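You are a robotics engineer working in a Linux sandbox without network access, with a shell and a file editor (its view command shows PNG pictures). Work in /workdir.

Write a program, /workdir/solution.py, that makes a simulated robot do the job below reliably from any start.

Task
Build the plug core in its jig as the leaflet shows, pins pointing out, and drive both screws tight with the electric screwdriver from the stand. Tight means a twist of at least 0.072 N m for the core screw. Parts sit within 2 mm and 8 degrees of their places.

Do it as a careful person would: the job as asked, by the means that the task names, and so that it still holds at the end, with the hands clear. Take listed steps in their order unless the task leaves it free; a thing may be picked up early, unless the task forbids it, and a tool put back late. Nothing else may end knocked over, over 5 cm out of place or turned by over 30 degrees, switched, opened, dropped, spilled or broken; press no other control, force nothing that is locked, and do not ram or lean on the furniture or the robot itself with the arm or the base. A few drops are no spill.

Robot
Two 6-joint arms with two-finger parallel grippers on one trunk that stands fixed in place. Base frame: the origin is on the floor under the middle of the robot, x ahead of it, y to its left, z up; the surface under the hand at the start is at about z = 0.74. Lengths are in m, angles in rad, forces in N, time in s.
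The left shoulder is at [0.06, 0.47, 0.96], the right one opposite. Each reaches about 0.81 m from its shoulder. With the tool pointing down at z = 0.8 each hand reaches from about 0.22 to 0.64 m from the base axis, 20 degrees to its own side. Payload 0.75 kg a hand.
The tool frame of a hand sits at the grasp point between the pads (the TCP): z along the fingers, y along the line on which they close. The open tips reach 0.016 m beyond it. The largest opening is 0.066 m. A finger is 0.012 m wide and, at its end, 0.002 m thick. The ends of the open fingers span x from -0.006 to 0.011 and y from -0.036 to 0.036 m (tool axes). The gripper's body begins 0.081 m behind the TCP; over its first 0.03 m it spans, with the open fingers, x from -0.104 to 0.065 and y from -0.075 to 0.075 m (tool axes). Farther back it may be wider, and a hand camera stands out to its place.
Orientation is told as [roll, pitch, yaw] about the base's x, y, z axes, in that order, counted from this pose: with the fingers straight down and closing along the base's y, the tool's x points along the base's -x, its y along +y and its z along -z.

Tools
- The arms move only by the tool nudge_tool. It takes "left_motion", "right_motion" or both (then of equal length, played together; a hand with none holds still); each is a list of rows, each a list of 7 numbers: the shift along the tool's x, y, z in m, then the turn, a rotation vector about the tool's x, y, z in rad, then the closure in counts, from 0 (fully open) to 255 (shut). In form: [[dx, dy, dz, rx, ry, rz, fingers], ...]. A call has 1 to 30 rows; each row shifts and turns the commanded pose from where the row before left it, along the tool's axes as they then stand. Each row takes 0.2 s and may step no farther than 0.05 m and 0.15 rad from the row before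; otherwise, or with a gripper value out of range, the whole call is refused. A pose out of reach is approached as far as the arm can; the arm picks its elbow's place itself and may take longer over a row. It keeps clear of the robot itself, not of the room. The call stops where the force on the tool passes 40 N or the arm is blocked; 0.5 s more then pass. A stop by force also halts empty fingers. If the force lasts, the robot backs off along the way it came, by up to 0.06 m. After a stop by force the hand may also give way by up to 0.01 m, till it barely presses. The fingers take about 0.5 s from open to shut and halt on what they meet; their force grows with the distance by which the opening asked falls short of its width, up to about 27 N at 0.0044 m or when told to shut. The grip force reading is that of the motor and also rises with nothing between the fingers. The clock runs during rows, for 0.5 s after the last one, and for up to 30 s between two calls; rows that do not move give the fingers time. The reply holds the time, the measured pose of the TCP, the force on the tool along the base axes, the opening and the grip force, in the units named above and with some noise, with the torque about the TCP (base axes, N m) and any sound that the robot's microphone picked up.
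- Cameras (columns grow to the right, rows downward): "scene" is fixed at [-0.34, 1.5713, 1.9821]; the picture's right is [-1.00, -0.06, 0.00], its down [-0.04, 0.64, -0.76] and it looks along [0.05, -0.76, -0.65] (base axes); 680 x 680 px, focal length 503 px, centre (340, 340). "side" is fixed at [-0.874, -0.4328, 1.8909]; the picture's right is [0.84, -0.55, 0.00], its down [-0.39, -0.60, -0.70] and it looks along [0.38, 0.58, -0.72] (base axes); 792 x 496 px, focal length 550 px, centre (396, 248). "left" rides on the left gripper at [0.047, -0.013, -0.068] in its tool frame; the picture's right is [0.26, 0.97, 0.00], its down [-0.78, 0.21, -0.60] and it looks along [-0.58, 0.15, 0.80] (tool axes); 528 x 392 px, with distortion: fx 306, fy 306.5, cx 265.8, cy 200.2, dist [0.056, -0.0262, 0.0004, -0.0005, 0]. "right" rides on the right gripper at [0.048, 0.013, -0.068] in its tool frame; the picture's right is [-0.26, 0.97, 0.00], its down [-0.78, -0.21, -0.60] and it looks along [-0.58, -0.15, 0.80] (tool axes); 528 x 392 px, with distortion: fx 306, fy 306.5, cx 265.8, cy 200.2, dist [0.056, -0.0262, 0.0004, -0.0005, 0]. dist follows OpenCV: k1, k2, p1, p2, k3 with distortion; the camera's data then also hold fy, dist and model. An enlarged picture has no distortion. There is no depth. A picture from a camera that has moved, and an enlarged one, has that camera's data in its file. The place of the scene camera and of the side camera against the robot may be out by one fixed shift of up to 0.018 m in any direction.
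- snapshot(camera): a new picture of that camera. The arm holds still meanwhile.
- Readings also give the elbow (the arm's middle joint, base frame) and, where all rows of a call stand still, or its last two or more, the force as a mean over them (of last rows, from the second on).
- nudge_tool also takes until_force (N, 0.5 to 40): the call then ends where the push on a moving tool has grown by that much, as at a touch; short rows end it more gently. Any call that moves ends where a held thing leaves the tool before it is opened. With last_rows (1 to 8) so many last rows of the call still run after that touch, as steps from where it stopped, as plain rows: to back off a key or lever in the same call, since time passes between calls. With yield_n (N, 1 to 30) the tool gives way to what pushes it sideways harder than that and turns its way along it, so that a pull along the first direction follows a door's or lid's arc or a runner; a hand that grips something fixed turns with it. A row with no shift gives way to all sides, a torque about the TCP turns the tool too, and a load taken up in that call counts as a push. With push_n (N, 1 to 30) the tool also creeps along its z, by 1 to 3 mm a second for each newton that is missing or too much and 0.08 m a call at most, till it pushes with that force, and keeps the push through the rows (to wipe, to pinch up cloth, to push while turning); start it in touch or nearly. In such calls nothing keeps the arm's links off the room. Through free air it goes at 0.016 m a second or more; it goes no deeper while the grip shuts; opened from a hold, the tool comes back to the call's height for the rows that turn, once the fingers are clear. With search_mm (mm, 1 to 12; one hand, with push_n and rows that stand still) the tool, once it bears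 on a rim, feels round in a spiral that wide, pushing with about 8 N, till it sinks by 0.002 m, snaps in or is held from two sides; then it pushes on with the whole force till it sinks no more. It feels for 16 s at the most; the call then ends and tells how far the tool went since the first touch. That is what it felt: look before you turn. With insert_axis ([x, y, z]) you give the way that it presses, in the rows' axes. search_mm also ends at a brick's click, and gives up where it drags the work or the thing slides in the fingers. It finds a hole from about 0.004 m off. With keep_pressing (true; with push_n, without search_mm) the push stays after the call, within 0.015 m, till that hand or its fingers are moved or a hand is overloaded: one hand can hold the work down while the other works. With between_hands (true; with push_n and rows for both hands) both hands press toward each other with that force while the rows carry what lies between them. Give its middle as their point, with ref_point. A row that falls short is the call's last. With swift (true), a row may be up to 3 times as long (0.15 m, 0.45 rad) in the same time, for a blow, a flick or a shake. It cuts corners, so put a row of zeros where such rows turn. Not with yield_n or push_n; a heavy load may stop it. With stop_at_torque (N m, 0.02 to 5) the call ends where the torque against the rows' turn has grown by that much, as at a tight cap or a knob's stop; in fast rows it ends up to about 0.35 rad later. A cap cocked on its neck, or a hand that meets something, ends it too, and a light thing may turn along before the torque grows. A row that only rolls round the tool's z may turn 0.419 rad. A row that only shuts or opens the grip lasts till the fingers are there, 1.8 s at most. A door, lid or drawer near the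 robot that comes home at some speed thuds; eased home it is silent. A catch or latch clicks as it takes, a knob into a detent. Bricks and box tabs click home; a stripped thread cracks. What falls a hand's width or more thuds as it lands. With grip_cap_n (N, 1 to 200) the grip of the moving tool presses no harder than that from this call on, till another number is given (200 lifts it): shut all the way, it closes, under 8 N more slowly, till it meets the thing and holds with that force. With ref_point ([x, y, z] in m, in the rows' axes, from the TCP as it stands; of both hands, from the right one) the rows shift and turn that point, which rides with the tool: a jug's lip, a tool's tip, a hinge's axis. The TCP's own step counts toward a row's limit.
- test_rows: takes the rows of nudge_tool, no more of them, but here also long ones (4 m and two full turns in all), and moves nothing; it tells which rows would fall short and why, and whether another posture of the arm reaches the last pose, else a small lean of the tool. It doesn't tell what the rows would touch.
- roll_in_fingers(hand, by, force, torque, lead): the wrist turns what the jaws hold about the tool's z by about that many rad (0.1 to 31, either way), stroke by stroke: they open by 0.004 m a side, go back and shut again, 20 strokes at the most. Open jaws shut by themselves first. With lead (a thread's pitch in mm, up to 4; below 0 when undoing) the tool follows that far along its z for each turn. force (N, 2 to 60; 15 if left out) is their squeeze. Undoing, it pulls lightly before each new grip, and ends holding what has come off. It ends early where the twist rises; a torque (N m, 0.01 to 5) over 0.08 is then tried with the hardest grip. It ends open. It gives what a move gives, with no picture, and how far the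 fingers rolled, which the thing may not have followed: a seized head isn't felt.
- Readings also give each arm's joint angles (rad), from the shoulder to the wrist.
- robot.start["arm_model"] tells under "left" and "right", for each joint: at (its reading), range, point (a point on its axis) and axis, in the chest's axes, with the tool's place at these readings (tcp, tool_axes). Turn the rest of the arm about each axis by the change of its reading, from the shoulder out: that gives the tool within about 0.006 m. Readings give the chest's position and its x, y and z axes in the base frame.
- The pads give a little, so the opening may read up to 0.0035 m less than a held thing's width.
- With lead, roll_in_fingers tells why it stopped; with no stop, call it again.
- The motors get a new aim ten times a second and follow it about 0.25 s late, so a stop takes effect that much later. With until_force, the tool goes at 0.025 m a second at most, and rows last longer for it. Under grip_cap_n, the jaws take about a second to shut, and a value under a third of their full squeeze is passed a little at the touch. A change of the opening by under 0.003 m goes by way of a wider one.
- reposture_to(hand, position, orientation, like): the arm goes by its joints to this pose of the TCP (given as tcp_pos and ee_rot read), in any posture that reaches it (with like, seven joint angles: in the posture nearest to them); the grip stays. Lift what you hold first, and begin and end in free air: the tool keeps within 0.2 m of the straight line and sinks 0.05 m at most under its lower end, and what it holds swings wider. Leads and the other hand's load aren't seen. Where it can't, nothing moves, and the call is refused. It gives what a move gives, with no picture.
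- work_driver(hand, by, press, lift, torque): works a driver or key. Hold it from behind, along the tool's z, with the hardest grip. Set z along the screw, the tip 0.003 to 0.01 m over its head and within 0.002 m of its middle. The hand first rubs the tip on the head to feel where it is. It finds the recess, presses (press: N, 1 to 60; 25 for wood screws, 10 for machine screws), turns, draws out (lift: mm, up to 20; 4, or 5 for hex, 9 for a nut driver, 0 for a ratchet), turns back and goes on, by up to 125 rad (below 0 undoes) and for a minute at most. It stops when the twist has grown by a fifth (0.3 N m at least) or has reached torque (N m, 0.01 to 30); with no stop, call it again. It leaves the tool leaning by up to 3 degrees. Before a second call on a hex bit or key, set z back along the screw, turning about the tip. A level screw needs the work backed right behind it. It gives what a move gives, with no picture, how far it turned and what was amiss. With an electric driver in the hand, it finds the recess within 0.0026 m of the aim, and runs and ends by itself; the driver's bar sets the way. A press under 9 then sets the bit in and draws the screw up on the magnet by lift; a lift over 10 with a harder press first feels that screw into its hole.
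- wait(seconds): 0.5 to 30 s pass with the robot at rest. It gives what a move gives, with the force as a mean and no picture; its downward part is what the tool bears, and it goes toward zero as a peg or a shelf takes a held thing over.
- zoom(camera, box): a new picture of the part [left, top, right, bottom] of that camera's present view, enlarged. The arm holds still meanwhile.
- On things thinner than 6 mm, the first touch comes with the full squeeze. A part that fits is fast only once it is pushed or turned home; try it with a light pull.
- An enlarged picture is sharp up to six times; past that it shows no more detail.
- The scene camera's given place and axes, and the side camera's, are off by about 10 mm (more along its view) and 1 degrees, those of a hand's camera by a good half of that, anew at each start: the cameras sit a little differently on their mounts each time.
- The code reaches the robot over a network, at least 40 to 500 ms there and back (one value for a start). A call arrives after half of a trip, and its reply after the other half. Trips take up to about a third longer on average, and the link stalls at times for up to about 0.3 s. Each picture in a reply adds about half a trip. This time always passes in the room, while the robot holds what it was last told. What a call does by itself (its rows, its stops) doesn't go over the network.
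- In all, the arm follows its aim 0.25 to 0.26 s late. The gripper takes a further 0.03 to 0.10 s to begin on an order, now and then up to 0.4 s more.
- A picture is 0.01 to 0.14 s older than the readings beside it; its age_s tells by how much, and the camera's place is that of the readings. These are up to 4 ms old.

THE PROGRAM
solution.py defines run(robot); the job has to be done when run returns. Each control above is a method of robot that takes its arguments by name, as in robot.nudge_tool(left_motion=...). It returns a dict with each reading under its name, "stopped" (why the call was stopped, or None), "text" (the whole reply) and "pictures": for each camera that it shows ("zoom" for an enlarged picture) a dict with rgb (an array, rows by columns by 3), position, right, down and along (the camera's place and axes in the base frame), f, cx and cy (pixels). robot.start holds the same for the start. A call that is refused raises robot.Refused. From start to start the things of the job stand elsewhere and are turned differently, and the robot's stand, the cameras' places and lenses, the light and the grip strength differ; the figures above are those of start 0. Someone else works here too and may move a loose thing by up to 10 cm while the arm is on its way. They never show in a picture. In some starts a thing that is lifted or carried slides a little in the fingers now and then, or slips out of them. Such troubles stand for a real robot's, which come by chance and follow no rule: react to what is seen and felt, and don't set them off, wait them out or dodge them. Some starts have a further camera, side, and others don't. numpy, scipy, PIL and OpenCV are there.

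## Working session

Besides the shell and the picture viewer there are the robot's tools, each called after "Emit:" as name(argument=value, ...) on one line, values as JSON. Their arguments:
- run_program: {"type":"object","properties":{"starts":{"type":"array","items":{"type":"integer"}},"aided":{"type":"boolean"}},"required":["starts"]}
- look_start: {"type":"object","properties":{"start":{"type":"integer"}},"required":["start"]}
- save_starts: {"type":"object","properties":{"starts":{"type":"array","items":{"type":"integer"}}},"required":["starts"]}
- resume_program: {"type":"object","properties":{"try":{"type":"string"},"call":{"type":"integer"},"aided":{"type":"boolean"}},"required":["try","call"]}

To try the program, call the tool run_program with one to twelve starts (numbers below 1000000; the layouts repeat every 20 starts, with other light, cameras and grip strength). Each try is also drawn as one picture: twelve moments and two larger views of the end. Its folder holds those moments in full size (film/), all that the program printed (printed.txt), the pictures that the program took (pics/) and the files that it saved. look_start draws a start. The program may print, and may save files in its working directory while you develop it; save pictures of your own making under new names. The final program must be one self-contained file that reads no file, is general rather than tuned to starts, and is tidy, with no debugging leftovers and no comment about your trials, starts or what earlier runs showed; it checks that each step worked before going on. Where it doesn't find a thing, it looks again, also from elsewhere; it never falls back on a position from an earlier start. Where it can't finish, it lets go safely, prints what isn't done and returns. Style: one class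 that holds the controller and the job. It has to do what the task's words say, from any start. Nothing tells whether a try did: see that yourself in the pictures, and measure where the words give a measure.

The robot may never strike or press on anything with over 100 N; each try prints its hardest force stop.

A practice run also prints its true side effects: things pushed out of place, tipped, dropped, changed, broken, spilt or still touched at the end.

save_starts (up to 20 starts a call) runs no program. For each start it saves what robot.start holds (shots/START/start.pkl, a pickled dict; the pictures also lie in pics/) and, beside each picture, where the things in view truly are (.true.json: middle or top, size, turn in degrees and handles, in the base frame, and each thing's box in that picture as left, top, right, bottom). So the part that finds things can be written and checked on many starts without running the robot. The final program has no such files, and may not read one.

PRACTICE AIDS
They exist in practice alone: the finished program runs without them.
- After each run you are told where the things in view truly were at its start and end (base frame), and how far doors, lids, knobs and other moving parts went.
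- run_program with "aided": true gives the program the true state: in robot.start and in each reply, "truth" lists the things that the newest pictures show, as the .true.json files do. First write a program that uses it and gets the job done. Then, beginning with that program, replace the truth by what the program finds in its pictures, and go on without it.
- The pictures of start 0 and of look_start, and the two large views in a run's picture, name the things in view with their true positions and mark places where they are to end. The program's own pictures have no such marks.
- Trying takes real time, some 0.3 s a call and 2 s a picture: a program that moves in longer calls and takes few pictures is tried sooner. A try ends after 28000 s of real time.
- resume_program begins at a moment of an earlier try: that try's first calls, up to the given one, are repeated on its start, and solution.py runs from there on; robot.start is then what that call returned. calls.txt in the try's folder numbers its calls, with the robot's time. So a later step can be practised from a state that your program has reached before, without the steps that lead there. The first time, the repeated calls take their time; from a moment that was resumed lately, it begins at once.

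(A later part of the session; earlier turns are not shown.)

View /workdir/v/m.png

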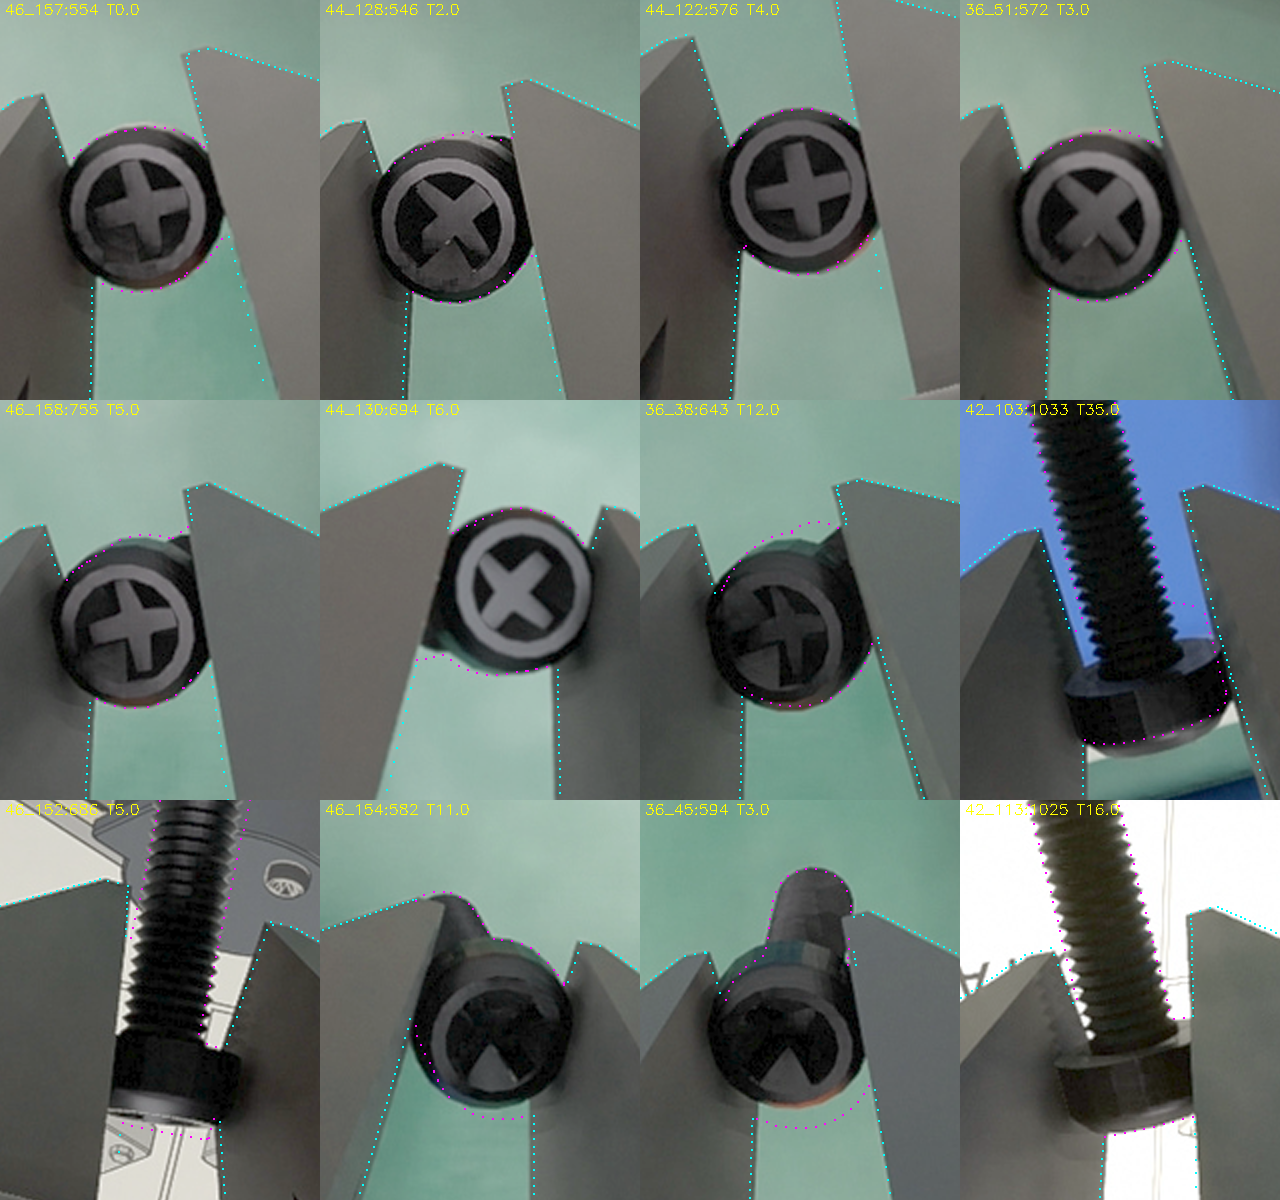

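```bash
cd /workdir; ls; wc -l src/*.py; cat mk; cat src/a_geom.py src/b_shapes.py
```

```text
dev
lg
mk
pics
runs
shots
solution.py
src
src_032
src_036
start0
v
   183 src/a_geom.py
   126 src/b_shapes.py
   384 src/c_vision.py
   256 src/d_arm.py
   634 src/e_job.py
   480 src/f_handle.py
   213 src/g_drive.py
     2 src/z_run.py
  2278 total
#!/bin/bash
cd /workdir; if [ -n "$1" ]; then cat src/[a-y]_*.py dev/harness.py dev/$1.py > solution.py; else cat src/*.py > solution.py; fi; python -c "import solution"
"""Builds the plug core in its jig and drives both screws.

The arms are soft and their readings are off by millimetres and degrees, so every fine move is
steered by the hand's own camera: solid models of the parts are fitted to the edges in its picture.
Lengths are in metres, except that shapes are written down in millimetres.
"""
import contextlib
import itertools

import cv2
import numpy as np
from scipy.spatial.transform import Rotation

MM = 0.001
DEG = np.pi / 180
HANDS = ("left", "right")
TABLE = 0.74
UP = np.array([0.0, 0.0, 1.0])
FINGERS_DOWN = np.diag([-1.0, 1.0, -1.0])


# ---------------------------------------------------------------- poses

def frame(rotation=None, position=(0, 0, 0)):
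    pose = np.eye(4)
    if rotation is not None:
        pose[:3, :3] = rotation
    pose[:3, 3] = position
    return pose


def inverse(pose):
    return frame(pose[:3, :3].T, -pose[:3, :3].T @ pose[:3, 3])


def about_y(angle):
    c, s = np.cos(angle), np.sin(angle)
    return np.array([[c, 0, s], [0, 1, 0], [-s, 0, c]])


def about_z(angle):
    c, s = np.cos(angle), np.sin(angle)
    return np.array([[c, -s, 0], [s, c, 0], [0, 0, 1]])


def turn(vector):
    return Rotation.from_rotvec(vector).as_matrix()


def turn_vector(rotation):
    return Rotation.from_matrix(rotation).as_rotvec()


def apply(pose, points):
    return np.asarray(points) @ pose[:3, :3].T + pose[:3, 3]


def shifted(pose, shift):
    return frame(pose[:3, :3], pose[:3, 3] + shift)


def moved(pose, step):
    """The pose after a shift and a turn (six numbers) along its own axes."""
    return pose @ frame(turn(step[3:]), step[:3])


def step_between(start, end):
    """The six numbers by which `moved` leads from start to end."""
    change = inverse(start) @ end
    return np.r_[change[:3, 3], turn_vector(change[:3, :3])]


def yaw_of(pose):
    return np.arctan2(pose[1, 0], pose[0, 0])


def length(vector):
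    return np.linalg.norm(vector, axis=-1)


def unit(vector):
    return vector / np.maximum(length(vector), 1e-12)[..., None]


def facing(point, side=(1, 0, 0)):
    """A pose at a point of the camera's frame, with its z along the line of sight and its y toward `side`."""
    across = unit(np.cross(side, point))
    return frame(np.c_[across, np.cross(unit(point), across), unit(point)], point)


def lattice(xs, ys, zs):
    return np.array(list(itertools.product(xs, ys, zs)), float)


def spread(x, y, z, roll, pitch, yaw):
    """Six standard deviations of a pose, given in millimetres and degrees."""
    return np.array([x * MM, y * MM, z * MM, roll * DEG, pitch * DEG, yaw * DEG])


# ---------------------------------------------------------------- solids

def arc(radius, start=0, end=360, centre=(0, 0), count=24):
    angles = np.linspace(start, end, count, endpoint=end - start != 360) * DEG
    return np.c_[np.cos(angles), np.sin(angles)] * radius + centre


def box(x0, x1, y0, y1, radius=0):
    if not radius:
        return np.array([(x1, y1), (x0, y1), (x0, y0), (x1, y0)], float)
    corners = box(x0 + radius, x1 - radius, y0 + radius, y1 - radius)
    return np.vstack([arc(radius, 90 * k, 90 * k + 90, c, 5) for k, c in enumerate(corners)])


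def keyhole(radius, nose, half_width):
    angle = np.arcsin(half_width / radius) / DEG
    return np.vstack([arc(radius, angle, 360 - angle, count=36), (nose, -half_width), (nose, half_width)])


def inset(outline, distance):
    inward = unit(np.roll(outline, -1, 0) - outline)[:, ::-1] * (-1, 1)
    before = np.roll(inward, 1, 0)
    return outline + distance * (inward + before) / (1 + np.sum(inward * before, 1))[:, None]


def prism(outline, z0, z1, colour, top=None, pockets=(), wall=None, trust=(1, 1, 0.3), pose=None, bevel=0):
    """Faces and edges of an upright solid with an anticlockwise outline.

    `top` is the upper outline where it differs, a pocket is (outline, height of its floor, shade),
    and `trust` weighs the upper, upright and lower edges as evidence in a picture.
    """
    pose = np.eye(4) if pose is None else pose
    colour = np.array(colour, float)
    wall = 0.6 * colour if wall is None else np.array(wall, float)
    axis = pose[:3, 2]
    faces, edges = [], []

    def ring(points, z):
        return apply(pose, np.c_[points, np.full(len(points), z)] * MM)

    def add_walls(rings, shades, weights):
        count = len(rings[0])
        bands = [unit(np.cross(np.roll(high, -1, 0) - low, high - np.roll(low, -1, 0)))
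                 for low, high in zip(rings, rings[1:])]
        normals = [[-axis] * count, *bands, [axis] * count]
        for (k, low), i in itertools.product(enumerate(rings), range(count)):
            j = (i + 1) % count
            edges.append((low[i], low[j], normals[k][i], normals[k + 1][i], weights[2 * (2 * k < len(rings))]))
            if k < len(bands):
                high = rings[k + 1]
                faces.append(([np.array([low[i], low[j], high[j], high[i]])], bands[k][i], shades[k]))
                edges.append((low[i], high[i], bands[k][i - 1], bands[k][i], weights[1]))

    rings, shades = [ring(outline, z0 + bevel), ring(outline if top is None else top, z1 - bevel)], [wall]
    if bevel:
        rings, shades = [ring(inset(outline, bevel), z0), *rings, ring(inset(outline, bevel), z1)], [wall, wall, colour]
    add_walls(rings, shades, trust)
    lid = [rings[-1]]
    for rim, floor, shade in pockets:
        lid.append(ring(rim[::-1], z1))
        add_walls([ring(rim[::-1], floor), lid[-1]], [shade * colour], (trust[0], 0, 0))
        faces.append(([ring(rim, floor)], axis, shade * colour))
    faces += [(lid, axis, colour), (rings[:1], -axis, wall)]
    return faces, [edge for edge in edges if edge[4] > 0]


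def solid(*prisms):
    """Several prisms as one model, in arrays."""
    faces = [face for part in prisms for face in part[0]]
    edges = [edge for part in prisms for edge in part[1]]
    loops, count = [], 0
    for face in faces:
        ends = count + np.cumsum([0] + [len(loop) for loop in face[0]])
        loops.append([slice(a, b) for a, b in zip(ends, ends[1:])])
        count = ends[-1]
    model = {"points": np.vstack([loop for face in faces for loop in face[0]]), "loops": loops,
             "centre": np.array([face[0][0].mean(0) for face in faces]),
             "normal": np.array([face[1] for face in faces]),
             "colour": np.array([face[2] for face in faces])}
    for k, key in enumerate(("start", "end", "one side", "other side", "trust")):
        model[key] = np.array([edge[k] for edge in edges])
    return model


# ---------------------------------------------------------------- the things of the job

GREEN, BLUE, ORANGE, RED = (62, 110, 88), (60, 105, 220), (225, 100, 55), (205, 45, 40)
BLACK, GREY, STEEL, PALE = (45, 45, 46), (112, 118, 126), (175, 180, 182), (205, 208, 200)
IVORY, BRASS, CHROME = (245, 242, 220), (225, 195, 105), (130, 134, 136)

JIG_FLOOR, SHELL_FLANGE, SHELL_TOP, SLOT_FLOOR, STAND_TOP = 12.0, 8.0, 12.0, 4.0, 70.0
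SCREW_HOLE, SCREW_LENGTH, SCREW_TRAVEL = 16.5, 21.0, 4.6
FOOTPRINTS = {"shell": (50, 50), "fork": (22, 4), "divider": (26, 3), "cutout": (8, 12), "carrier": (11, 17),
              "cover": (50, 50), "screw": (5, 5)}
POCKETS = {"first fork": (-52, 22), "second fork": (0, 22), "divider": (54, 22), "cutout": (-62, -22),
           "carrier": (-22, -22), "first screw": (32, -22), "second screw": (64, -22)}


def kind_of(name):
    return name.split()[-1]


def at(x, y, z):
    return frame(None, np.array([x, y, z]) * MM)


def jig_shape():
    rear = np.vstack([(-14.1, 31.1), box(-36.2, 0, -31.1, 31.1, 5)[5:15], (-14.1, -31.1),
                      arc(25.6, 236.5, 123.5, count=14)])
    corners = box(0, 46.3, -31.1, 31.1, 5)
    front = np.vstack([(14.1, -31.1), corners[15:], corners[:5], (14.1, 31.1), arc(25.6, 56.5, 29.3, count=4),
                       (35.6, 12.5), (35.6, -12.5), arc(25.6, -29.3, -56.5, count=4)])
    return solid(prism(box(-62, 62, -46, 46, 5), 0, JIG_FLOOR, STEEL, wall=GREEN, trust=(0.5, 0, 0)),
                 *[prism(pad, JIG_FLOOR, JIG_FLOOR + 6, IVORY, trust=(1, 0, 0)) for pad in (rear, front)])


def holder_shape():
    pockets = []
    for name, place in POCKETS.items():
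        x, y = np.array(FOOTPRINTS[kind_of(name)]) / 2 + 0.8
        pockets.append(((arc(x, count=16) if kind_of(name) == "screw" else box(-x, x, -y, y)) + place, SLOT_FLOOR, 0.5))
    return solid(prism(box(-82, 82, -41.85, 41.85, 7.8), 0, 10, ORANGE, wall=0.4 * np.array(ORANGE), pockets=pockets))


def shell_prisms():
    slots = [box(-5.45, 17.35, 4.25, 9.3), box(-5.45, 17.35, -9.3, -4.25), box(-7.95, 18.85, -2.05, 2.05),
             box(-18.4, -9.7, -6.35, 6.35), box(20.65, 32.4, -8.9, 8.9),
             arc(2.75, centre=(0, SCREW_HOLE), count=16), arc(2.75, centre=(0, -SCREW_HOLE), count=16)]
    return [prism(keyhole(25, 35, 12), 0, SHELL_FLANGE, 0.75 * np.array(GREY)),
            prism(keyhole(22, 35, 12), SHELL_FLANGE, SHELL_TOP, GREY, wall=0.5 * np.array(GREY),
                  pockets=[(slot, SLOT_FLOOR, 0.3) for slot in slots], trust=(1, 1, 0))]


def cover_prisms(pose=None):
    holes = [(arc(2.95, centre=(0, y), count=16), 14.5, 0.3) for y in (SCREW_HOLE, -SCREW_HOLE)]
    return [prism(arc(25, 30, 330, count=36), 0, 14, GREY, trust=(0, 1, 0.3), pose=pose),
            prism(keyhole(25, 32.9, 11.1), 14, 16, GREY, pockets=holes, pose=pose)]


def fork_shape():
    prongs = [prism(box(x, x + 7.9, -2, 2), 10, 16, BRASS, trust=(0.6, 0.3, 0), bevel=0.5) for x in (-11, 3.1)]
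    return solid(prism(box(-11, 11, -2, 2), 0, 11.2, BRASS, trust=(0.6, 0.6, 1), bevel=0.4), *prongs)


def carrier_prisms(pose=None):
    pins = [prism(box(5.5, 23.5, y - 0.75, y + 0.75), 7, 13, PALE, trust=(1, 0, 0), pose=pose) for y in (-6.35, 6.35)]
    return [prism(box(-5.5, 5.5, -8.5, 8.5), 0, 16, 1.3 * np.array(BLACK), pose=pose, bevel=0.6), *pins]


def screw_prisms(pose=None):
    return [prism(arc(2.5, count=16), 0, 16, BLACK, wall=BLACK, pose=pose),
            prism(arc(4.3), 16, SCREW_LENGTH, BLACK, wall=BLACK, trust=(1, 1, 1), pose=pose)]


def core_shape():
    return solid(*shell_prisms(), *carrier_prisms(at(26.5, 0, SLOT_FLOOR)), *cover_prisms(at(0, 0, SHELL_FLANGE)),
                 *screw_prisms(at(0, SCREW_HOLE, 7.4)), *screw_prisms(at(0, -SCREW_HOLE, 7.4)))


def driver_shape():
    chrome, plastic = {"wall": CHROME, "trust": (1, 1, 1)}, {"wall": BLACK, "trust": (1, 1, 1)}
    return solid(prism(arc(0.85, count=12), 0, 5.5, CHROME, top=arc(2.9, count=12), **chrome),
                 prism(arc(2.9, count=12), 5.5, 23, CHROME, **chrome),
                 prism(arc(3.35, count=12), 23, 86, CHROME, wall=CHROME, trust=(0, 0.5, 0)),
                 prism(arc(7), 86, 94, BLACK, top=arc(13.8), **plastic),
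                 prism(arc(13.8), 94, 117, BLACK, **plastic),
                 prism(box(-21, 21, -21, 21, 6), 116, 220, BLACK, bevel=2.8, **plastic),
                 prism(box(-4, 4, -30, -13), 99, 107, RED, wall=RED, trust=(0.3, 0.3, 0.3)))


def finger_section(z, opening, side):
    """The outline of one finger at the height z of the tool's frame."""
    x0, x1, inner, outer = (np.interp(z, (-81, -50, -30, 15.5), row) for row in
                            ((-30, -23.1, -16.3, -0.8), (22, 22.2, 18.2, 9.1), (4, 5, 4.4, 0.2), (28, 28, 21.7, 1.7)))
    return box(x0, x1, *sorted(side * (opening / 2 + y) for y in (inner, outer)))


def fingers_shape(opening):
    return solid(*[prism(finger_section(z0, opening, side), z0, z1, BLACK, top=finger_section(z1, opening, side),
                         wall=BLACK, trust=(trust, trust, 0))
                   for side in (1, -1) for z0, z1, trust in ((-30, 15.5, 1), (-50, -30, 0), (-70, -50, 0))])


SHAPES = {
    "jig": jig_shape(), "holder": holder_shape(), "fork": fork_shape(), "driver": driver_shape(), "core": core_shape(),
    "shell": solid(*shell_prisms()), "cover": solid(*cover_prisms()),
    "carrier": solid(*carrier_prisms()), "screw": solid(*screw_prisms()),
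    "divider": solid(prism(box(-13, 13, -1.5, 1.5), 0, 16, 1.3 * np.array(BLACK), bevel=0.5)),
    "cutout": solid(prism(box(-3.85, 3.85, -5.85, 5.85), 0, 16, IVORY, wall=0.7 * np.array(IVORY), trust=(1, 1, 1),
                          bevel=0.35)),
    "tray": solid(prism(box(-105, 105, -55, 55, 12), 0, 14, BLUE, pockets=[(box(-99, 99, -49, 49, 9), 4, 0.95)])),
    "stand": solid(prism(box(-52, 52, -35.4, 35.4), 0, STAND_TOP, PALE, wall=0.72 * np.array(PALE),
                         pockets=[(arc(5.3, count=16), 6, 0.3)], trust=(1, 1, 0.5)),
                   prism(box(-72, 72, -10, 10), 0, 5, STEEL, trust=(0, 0, 0))),
    "leaflet": solid(prism(box(-210, 210, 0, 193), 0, 265, PALE, top=box(-210, 210, 130, 140), wall=PALE)),
}


def lit(model, pose):
    """The model with its faces shaded as light from above shades them at that pose."""
    def shade(up):
        return 0.6 + 0.4 * np.clip(1.4 * model["normal"] @ up, 0, 1)[:, None]

    return dict(model, colour=model["colour"] * shade(pose[2, :3]) / shade(UP)) if pose[2, 2] < 0.9 else model


def size_of(name):
    return np.ptp(SHAPES[kind_of(name)]["points"], axis=0).max()
```

```bash
cd /workdir; cat src/c_vision.py
```

```text
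# ---------------------------------------------------------------- pictures

NEAR = 0.01


def project(picture, points):
    """Pixels of points given in the camera's frame."""
    return points[..., :2] / np.maximum(points[..., 2:], 1e-4) * picture["f"] + picture["centre"]


def sight_lines(picture, pixels):
    flat = (np.asarray(pixels, float) - picture["centre"]) / picture["f"]
    return np.concatenate([flat, np.ones_like(flat[..., :1])], -1)


def as_picture(reply):
    return {"rgb": reply["rgb"].astype(np.float32), "f": reply["f"],
            "centre": np.array([reply["cx"], reply["cy"]]) - 0.5}


def shrunk(picture, factor):
    rgb = cv2.resize(picture["rgb"], None, fx=1 / factor, fy=1 / factor, interpolation=cv2.INTER_AREA)
    return dict(picture, rgb=rgb, f=picture["f"] / factor, centre=(picture["centre"] + 0.5) / factor - 0.5)


def sample(image, pixels, mode=cv2.INTER_LINEAR):
    grid = np.asarray(pixels, np.float32).reshape(len(pixels), -1, 2)
    values = cv2.remap(image, grid, None, mode, borderMode=cv2.BORDER_REPLICATE)
    return values.reshape(np.shape(pixels)[:-1] + image.shape[2:])


def in_front(loop):
    """The part of a polygon that lies in front of the camera."""
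    kept = []
    for a, b in zip(loop, np.roll(loop, -1, 0)):
        if a[2] >= NEAR:
            kept.append(a)
        if (a[2] >= NEAR) != (b[2] >= NEAR):
            kept.append(a + (b - a) * (NEAR - a[2]) / (b[2] - a[2]))
    return np.array(kept).reshape(-1, 3)


def render(picture, bodies, ground):
    """Flat colours, inverse depth and body number at each pixel, for bodies posed in the camera's frame."""
    height, width = picture["rgb"].shape[:2]
    nearness = np.zeros((height, width), np.float32)
    face_at = np.zeros((height, width), np.int32)
    colours, owners = [ground], [-1]
    across = ((np.arange(width) - picture["centre"][0]) / picture["f"]).astype(np.float32)
    down = ((np.arange(height) - picture["centre"][1]) / picture["f"]).astype(np.float32)
    for number, body in enumerate(bodies):
        model, pose = body["model"], body["pose"]
        points = apply(pose, model["points"])
        pixels = project(picture, points)
        normals = model["normal"] @ pose[:3, :3].T
        offsets = np.sum(normals * apply(pose, model["centre"]), 1)
        cut = points[:, 2].min() < NEAR
        if not cut and (np.any(pixels.max(0) < 0) or np.any(pixels.min(0) > (width, height))):
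            continue
        for face in np.flatnonzero(offsets < -1e-6):
            loops = [project(picture, in_front(points[s])) if cut else pixels[s] for s in model["loops"][face]]
            if not len(loops[0]):
                continue
            x0, y0 = np.maximum(loops[0].min(0), 0).astype(int)
            x1, y1 = np.minimum(loops[0].max(0) + 2, (width, height)).astype(int)
            if x0 >= x1 or y0 >= y1:
                continue
            mask = np.zeros((y1 - y0, x1 - x0), np.uint8)
            cv2.fillPoly(mask, [((p - (x0, y0)) * 16).astype(np.int32) for p in loops if len(p)], 1, shift=4)
            a, b, c = (normals[face] / offsets[face]).tolist()
            depths = np.maximum(points[model["loops"][face][0], 2], NEAR)
            plane = np.clip(a * across[x0:x1] + (b * down[y0:y1, None] + c), 1 / depths.max(), 1 / depths.min())
            nearer = (mask > 0) & (plane > nearness[y0:y1, x0:x1])
            nearness[y0:y1, x0:x1][nearer] = plane[nearer]
            face_at[y0:y1, x0:x1][nearer] = len(colours)
            colours.append(model["colour"][face])
            owners.append(number)
    return np.array(colours, np.float32)[face_at], nearness, np.array(owners, np.float32)[face_at]


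def visible_edges(picture, body, drawing, spacing=5.0):
    """Points on the body's edges that should show, with the change of colour expected across each."""
    colours, nearness, _ = drawing
    model, pose = body["model"], body["pose"]
    start, end = apply(pose, model["start"]), apply(pose, model["end"])
    facing = [np.sum(model[side] @ pose[:3, :3].T * (start + end), 1) < 0 for side in ("one side", "other side")]
    sharp = np.sum(model["one side"] * model["other side"], 1) < 0.75
    shown = (facing[0] != facing[1]) | (facing[0] & facing[1] & sharp)
    lengths = np.minimum(length(project(picture, end) - project(picture, start)), 600) * shown
    ends = np.cumsum(lengths)
    along = np.arange(spacing / 2, ends[-1], spacing)
    edge = np.searchsorted(ends, along)
    share = ((ends[edge] - along) / lengths[edge])[:, None]
    local = model["start"][edge] * share + model["end"][edge] * (1 - share)
    points = apply(pose, local)
    pixels = project(picture, points)
    tangent = unit(project(picture, points + 0.01 * (end - start)[edge]) - pixels)
    normal = tangent[:, ::-1] * (1, -1)
    found = {"local": local, "pixel": pixels, "normal": normal, "trust": model["trust"][edge],
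             "change": np.zeros_like(local)}
    if not len(local):
        return found
    sides = pixels[:, None] + normal[:, None] * np.array([-1.6, 1.6])[:, None]
    colour = sample(colours, sides, cv2.INTER_NEAREST)
    change = colour[:, 1] - colour[:, 0]
    nearest = 1 / np.maximum(sample(nearness, sides, cv2.INTER_NEAREST).min(1), 1e-3)
    keep = (length(change) > 0.15 * length(colour.mean(1)) + 6) & (points[:, 2] > NEAR)
    keep &= points[:, 2] < nearest * (1 + 3 / picture["f"]) + 0.5 * MM
    keep &= np.all((pixels > 3) & (pixels < np.array(colours.shape[1::-1]) - 4), 1)
    if "known" in picture:
        keep &= sample(picture["known"]["edges"], project(picture["known"], points)) < 0.5
    found["change"] = unit(change)
    return {key: value[keep] for key, value in found.items()}


def edge_candidates(picture, edges, reach):
    """For each edge point the offsets (pixels along its normal) and strengths of the likeliest edges."""
    offsets = np.arange(-reach - 2, reach + 3)
    normal = edges["normal"][:, None]
    line = edges["pixel"][:, None] + normal * offsets[:, None]
    profile = sum(sample(picture["rgb"], line + k * normal[..., ::-1] * (1, -1)) for k in (-2, -1, 0, 1, 2)) / 5
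    slope = profile[:, 2:] - profile[:, :-2]
    rise = np.einsum("nkc,nc->nk", slope, edges["change"])
    before, here, after = rise[:, :-2], rise[:, 1:-1], rise[:, 2:]
    contrast = np.maximum(here, 0) ** 2 / (length(slope[:, 1:-1]) + 1) / (length(profile[:, 2:-2]) + 60)
    strength = np.where((here > before) & (here >= after), contrast ** 2 / (contrast ** 2 + 0.06 ** 2), 0)
    place = offsets[2:-2] + 0.5 * (after - before) / np.maximum(2 * here - before - after, 1e-6)
    best = np.argsort(-strength, 1)[:, :4]
    return np.clip(np.take_along_axis(place, best, 1), -99, 99), np.take_along_axis(strength, best, 1)


def edge_jacobian(picture, points, normal, pose):
    """How far edge points move along their normals (pixels) per step of the pose that carries them."""
    pull = np.c_[normal, -np.sum(normal * points[:, :2], 1) / points[:, 2]] * picture["f"] / points[:, 2:]
    return np.hstack([pull @ pose[:3, :3], np.cross(points - pose[:3, 3], pull) @ pose[:3, :3]])


def refine(picture, bodies, groups, ground, reaches=(10, 4)):
    """Fits bodies to the picture's edges, moving them in place.

    A group has a `pose` (camera frame), the `spread` by which that may be off and the `step` taken
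    so far; it carries all bodies that list it in their `groups`, and all groups that list it too.
    Each fitted body gets `match`, the share of its edges found, and `shown`, their length in pixels.
    """
    names = list(groups)
    stiffness = np.concatenate([groups[name]["spread"] for name in names]) ** -2.0
    fitted = [body for body in bodies if body.get("fitted", body["groups"])]
    for reach in reaches:
        drawing = render(picture, bodies, ground)
        parts = []
        for number, body in enumerate(fitted):
            edges = body["edges"] = visible_edges(picture, body, drawing)
            body["match"], body["shown"] = 0.0, 5.0 * edges["trust"].sum()
            if len(edges["trust"]):
                points = apply(body["pose"], edges["local"])
                rows = [edge_jacobian(picture, points, edges["normal"], groups[name]["pose"])
                        * (name in body["groups"]) for name in names]
                parts.append((np.hstack(rows), *edge_candidates(picture, edges, reach), edges["trust"],
                              np.full(len(points), number)))
        if not parts:
            return
        rows, places, strengths, trust, owner = map(np.concatenate, zip(*parts))
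        taken = np.concatenate([groups[name]["step"] for name in names])
        step = np.zeros(len(taken))
        for width in np.geomspace(0.6 * reach, max(0.9, 0.15 * reach), 12):
            odds = strengths * np.exp(-0.5 * ((places - (rows @ step)[:, None]) / width) ** 2)
            total = odds.sum(1) + 1e-9
            weight = trust * total / (total + 0.15) / 1.5 ** 2
            normal = rows.T @ (rows * weight[:, None]) + np.diag(stiffness)
            step = np.linalg.solve(normal, rows.T @ (weight * (odds * places).sum(1) / total) - stiffness * taken)
        hit = np.minimum(1, 3 * strengths * np.exp(-0.5 * ((places - (rows @ step)[:, None]) / 1.3) ** 2)).max(1)
        for number in np.unique(owner):
            fitted[number]["match"] = np.average(hit[owner == number], weights=trust[owner == number])
        covariance = np.linalg.inv(normal)
        for k, name in enumerate(names):
            groups[name]["doubt"] = covariance[6 * k:6 * k + 6, 6 * k:6 * k + 6]
            move_group(bodies, groups, name, step[6 * k:6 * k + 6])


def move_group(bodies, groups, name, step):
    group = groups[name]
    axes, pivot = group["pose"][:3, :3], group["pose"][:3, 3]
    change = frame(turn(axes @ step[3:]), pivot + axes @ step[:3]) @ frame(None, -pivot)
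    group["step"] = group["step"] + step
    for item in [*bodies, *groups.values()]:
        if item is group or name in item.get("groups", ()):
            item["pose"] = change @ item["pose"]


def restart_group(bodies, groups, name, step):
    """Moves a group and takes its new pose for the likeliest."""
    move_group(bodies, groups, name, step)
    groups[name]["step"] = np.zeros(6)


def slopes_of(picture, margin):
    """Colour gradients (rows by columns by 6), evened out for contrast, with a blank margin round them."""
    rgb = cv2.GaussianBlur(picture["rgb"], (0, 0), 0.8)
    slopes = np.concatenate([cv2.Sobel(rgb, -1, 1, 0), cv2.Sobel(rgb, -1, 0, 1)], 2)
    slopes /= (length(slopes) + 0.25 * (length(rgb) + 60))[..., None]
    return np.pad(slopes, ((margin, margin), (margin, margin), (0, 0)))


def best_shift(picture, bodies, groups, name, ground, reach, trials=((0, 0, 0, 0, 0, 0),)):
    """Slides a group over the picture by up to `reach` pixels, after each trial step.

    Returns how well its edges fit at best, and the step that brings it there.
    """
    drawing = render(picture, bodies, ground)
    members = [(body["pose"], visible_edges(picture, body, drawing, 2.0))
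               for body in bodies if name in body["groups"] and body.get("fitted", True)]
    points = np.vstack([apply(pose, edges["local"]) for pose, edges in members])
    if len(points) < 8:
        return 0.0, np.zeros(6)
    few = slice(None, None, 1 + len(points) // 300)
    normal, change, trust = (np.concatenate([edges[key] for _, edges in members])[few]
                             for key in ("normal", "change", "trust"))
    wanted = (normal[:, :, None] * change[:, None, :]).reshape(-1, 6).astype(np.float32)
    slopes = slopes_of(picture, reach)
    pose, size = groups[name]["pose"], 2 * reach + 1
    offsets = np.stack(np.meshgrid(np.arange(size), np.arange(size)), -1) - reach
    best = (-1.0, None)
    for trial in trials:
        tried = moved(pose, np.array(trial, float))
        there = apply(tried @ inverse(pose), points[few])
        pixels = np.clip(np.rint(project(picture, there)).astype(int), 0, np.array(picture["rgb"].shape[1::-1]) - 1)
        votes = sum(weight * np.maximum(slopes[y:y + size, x:x + size] @ want, 0) ** 2
                    for (x, y), want, weight in zip(pixels, wanted, trust.tolist())) / trust.sum()
        votes = votes * (1 - 0.12 * (length(offsets) / reach) ** 2)
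        if votes.max() > best[0]:
            middle = there.mean(0)
            sight = sight_lines(picture, project(picture, middle) + offsets.reshape(-1, 2)[votes.argmax()])
            best = (float(votes.max()), step_between(pose, shifted(tried, sight * middle[2] - middle)))
    return best


def copies(bodies, groups):
    return [dict(body) for body in bodies], {name: dict(group) for name, group in groups.items()}


def evidence(bodies):
    """The length of edges found, less a penalty for those missed, in pixels."""
    return sum(body["shown"] * (body["match"] - 0.5) for body in bodies if body["fitted"])


def track(picture, bodies, groups):
    """The bodies and groups fitted to the picture; a group that fits badly is sought farther off."""
    def settled(scene):
        refine(shrunk(picture, 2), *scene, GREEN, (8, 4))
        refine(picture, *scene, GREEN, (5, 3))
        return scene

    best = settled(copies(bodies, groups))
    small = shrunk(picture, 3)
    for number, name in enumerate(groups):
        if all(body["match"] > 0.85 for body in best[0] if body["name"] == name):
            continue
        scene = copies(*best) if number else copies(bodies, groups)
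        move_group(*scene, name, -scene[1][name]["step"])
        doubt, distance = groups[name]["spread"], length(groups[name]["pose"][:3, 3])
        reach = int(np.clip(3 * doubt[:3].max() / distance * small["f"], 3, 60))
        trials = np.pad(lattice(*[(0, -1.5 * angle, 1.5 * angle) if angle > 0.6 * doubt[3:].max() else (0,)
                                  for angle in doubt[3:]]), ((0, 0), (3, 0)))
        move_group(*scene, name, best_shift(small, *scene, name, GREEN, reach, trials)[1])
        best = max(best, settled(scene), key=lambda fit: evidence(fit[0]))
    return best


def colour_masks(picture):
    """Where the picture shows each colour of the job, judged against the green of the table."""
    def shades(rgb):
        return cv2.split(cv2.cvtColor(rgb, cv2.COLOR_RGB2HSV))

    rgb = cv2.GaussianBlur(picture["rgb"], (0, 0), 0.7)
    hue, depth, value = shades(rgb)
    table = (abs(hue - 155) < 35) & (depth > 0.2) & (value > 45)
    if table.mean() > 0.03:
        hue, depth, value = shades(rgb * np.float32(GREEN / np.median(rgb[table], 0)))
    return {"green": (abs(hue - 155) < 25) & (depth > 0.22) & (value > 55),
            "blue": (abs(hue - 222) < 22) & (depth > 0.45) & (value > 70),
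            "orange": (abs(hue - 15) < 13) & (depth > 0.45) & (value > 110),
            "red": (abs(hue - 180) > 167) & (depth > 0.45) & (value > 90),
            "brass": (abs(hue - 60) < 33) & (depth > 0.3) & (value > 70),
            "pale": (depth < 0.2) & (value > 145),
            "grey": (depth < np.where(abs(hue - 222) < 30, 0.42, 0.2)) & (value < 190),
            "black": (depth < 0.35) & (value < 70)}


def edge_field(rgb):
    """At each pixel the strength of the edge, as a vector at twice its angle."""
    across, down = np.split(slopes_of({"rgb": rgb}, 0), 2, -1)
    return np.stack([np.sum(across ** 2 - down ** 2, -1), np.sum(2 * across * down, -1)], -1)


def outline_fits(picture, votes, model, poses, reach):
    """Slides the model's outline in each pose over a map of votes; the poses so found, best first.

    Where the edges of known things are marked in the picture, all its other edges vote too.
    """
    def cut(image):
        return cv2.warpAffine(cv2.GaussianBlur(image, (0, 0), 0.4 / scale), np.c_[np.eye(2) * scale, slack - corner],
                              (56 + 2 * slack,) * 2)

    middle = model["points"].mean(0)
    centre = apply(poses[0], middle)
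    scale = 22 * centre[2] / picture["f"] / length(model["points"] - middle).max()
    slack = int(reach / centre[2] * picture["f"] * scale) + 1
    corner = project(picture, centre) * scale - 28
    window = {"rgb": np.zeros((56, 56, 3)), "f": picture["f"] * scale, "centre": picture["centre"] * scale - corner}
    clues = cut(votes)
    if "known" in picture:
        clues = np.dstack([clues, edge_field(cut(picture["rgb"])) * cut(1 - picture["known"]["edges"])[..., None]])
    fits = []
    for pose in poses:
        colours, _, outline = render(window, [{"model": model, "pose": pose}], BLUE)
        pattern = (outline + 1) / max(np.sum(outline + 1), 1)
        if "known" in picture:
            pattern = np.dstack([0.12 * (outline + 1), edge_field(colours)])
            pattern /= 10 * length(pattern.ravel()) + 1
        _, score, _, place = cv2.minMaxLoc(cv2.matchTemplate(clues, pattern, cv2.TM_CCORR))
        shift = (np.array(place) - slack) * centre[2] / window["f"]
        fits.append((score, shifted(pose, np.r_[shift, 0])))
    return sorted(fits, key=lambda fit: -fit[0])


def fit_to_looks(looks, model, pose, doubt):
    """Fits one thing to pictures from several places; returns its pose and its body in each of them."""
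    middle = apply(pose, model["points"].mean(0))
    weights, pulls, found = np.zeros((6, 6)), np.zeros(6), []
    for look in looks:
        to_camera = inverse(look["camera"])
        pivot = facing(apply(to_camera, middle))
        body = {"name": "sought", "model": lit(model, pose), "pose": to_camera @ pose, "groups": ["sought"],
                "fitted": True}
        bodies, groups = track(look, [*look["bodies"], body],
                               {"sought": {"pose": pivot, "spread": doubt, "step": np.zeros(6)}})
        axes = np.kron(np.eye(2), (look["camera"] @ pivot)[:3, :3])
        weight = axes / spread(1, 1, 8, 3, 3, 1) ** 2 * (0.01 + bodies[-1]["match"] ** 4)
        weights, pulls = weights + weight @ axes.T, pulls + weight @ groups["sought"]["step"]
        found.append(bodies[-1])
    step = np.linalg.solve(weights, pulls)
    return frame(turn(step[3:]), middle + step[:3]) @ frame(None, -middle) @ pose, found


def fit_small_hold(picture, bodies, groups, name, firmness, cants):
    """The body of a part that may have slid, swung and canted between the pads, and whether it shows clearly.

    A glossy face may have any colour, so only where edges run counts. `firmness` is the share by which
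    a part that has turned must fit better.
    """
    small, pivot = shrunk(picture, 2), groups[name]["pose"]
    body = next(body for body in bodies if body["name"] == name)
    reach = int(8 * MM / pivot[2, 3] * small["f"])
    edges = np.pad(edge_field(small["rgb"]), ((reach, reach), (reach, reach), (0, 0)))
    pixels = project(small, pivot[:3, 3]) + np.stack(np.meshgrid(*[np.arange(-reach, reach + 1)] * 2), -1)
    slides = apply(inverse(pivot), sight_lines(small, pixels) * pivot[2, 3]) * (1, 1, 0)
    painted, hold, fits = dict(body["model"], colour=255 * abs(body["model"]["normal"])), inverse(pivot) @ body["pose"], []
    for swing, cant in itertools.product(12 * np.sinh(np.linspace(-2.2, 2.2, 19)), cants):
        rotation = about_y(swing * DEG) @ turn(cant * DEG * np.cross(hold[:3, 2], (0, 1, 0)))
        colours, _, owners = render(small, [bodies[0], {"model": painted, "pose": pivot @ frame(rotation) @ hold}], GREEN)
        drawn = edge_field(colours) * (cv2.dilate(np.uint8(owners == 0), np.ones((5, 5))) == 0)[..., None]
        found = cv2.matchTemplate(edges, drawn, cv2.TM_CCORR) * (abs(slides[..., 1]) < 0.8 * MM)
        gain = (found.max() - 0.08 * np.sum(drawn ** 2)) * (1 - firmness * np.tanh(np.hypot(swing, cant) / 10))
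        step = np.r_[slides.reshape(-1, 3)[found.argmax()], turn_vector(rotation)]
        fits.append((gain, found.max() / (np.sum(drawn ** 2) + 1), step))
    _, clarity, step = max(fits, key=lambda fit: fit[0])
    restart_group(bodies, groups, name, step)
    refine(picture, bodies, groups, GREEN, (3,))
    body["clarity"] = clarity
    return body, clarity > 0.25


def fit_large_hold(picture, bodies, groups, name):
    """The body of a large thing that may have slid and swung between the pads, fitted from many beginnings."""
    small, fits = shrunk(picture, 3), []
    for slide, depth, swing in lattice((0, -5, 5), (0, -5, 5) if name == "driver" else (0,), (0, -7, 7, -16, 16)):
        scene, movable = copies(bodies, groups)
        restart_group(scene, movable, name, spread(slide, 0, depth, 0, swing, 0))
        refine(small, [body for body in scene if body["name"] in ("fingers", name)], movable, GREEN, (8, 5, 3))
        fits.append((scene, movable))
    fits = [track(picture, *fit)[0] for fit in sorted(fits, key=lambda fit: -evidence(fit[0]))[:4]]
    return next(body for body in max(fits, key=evidence) if body["name"] == name)
```

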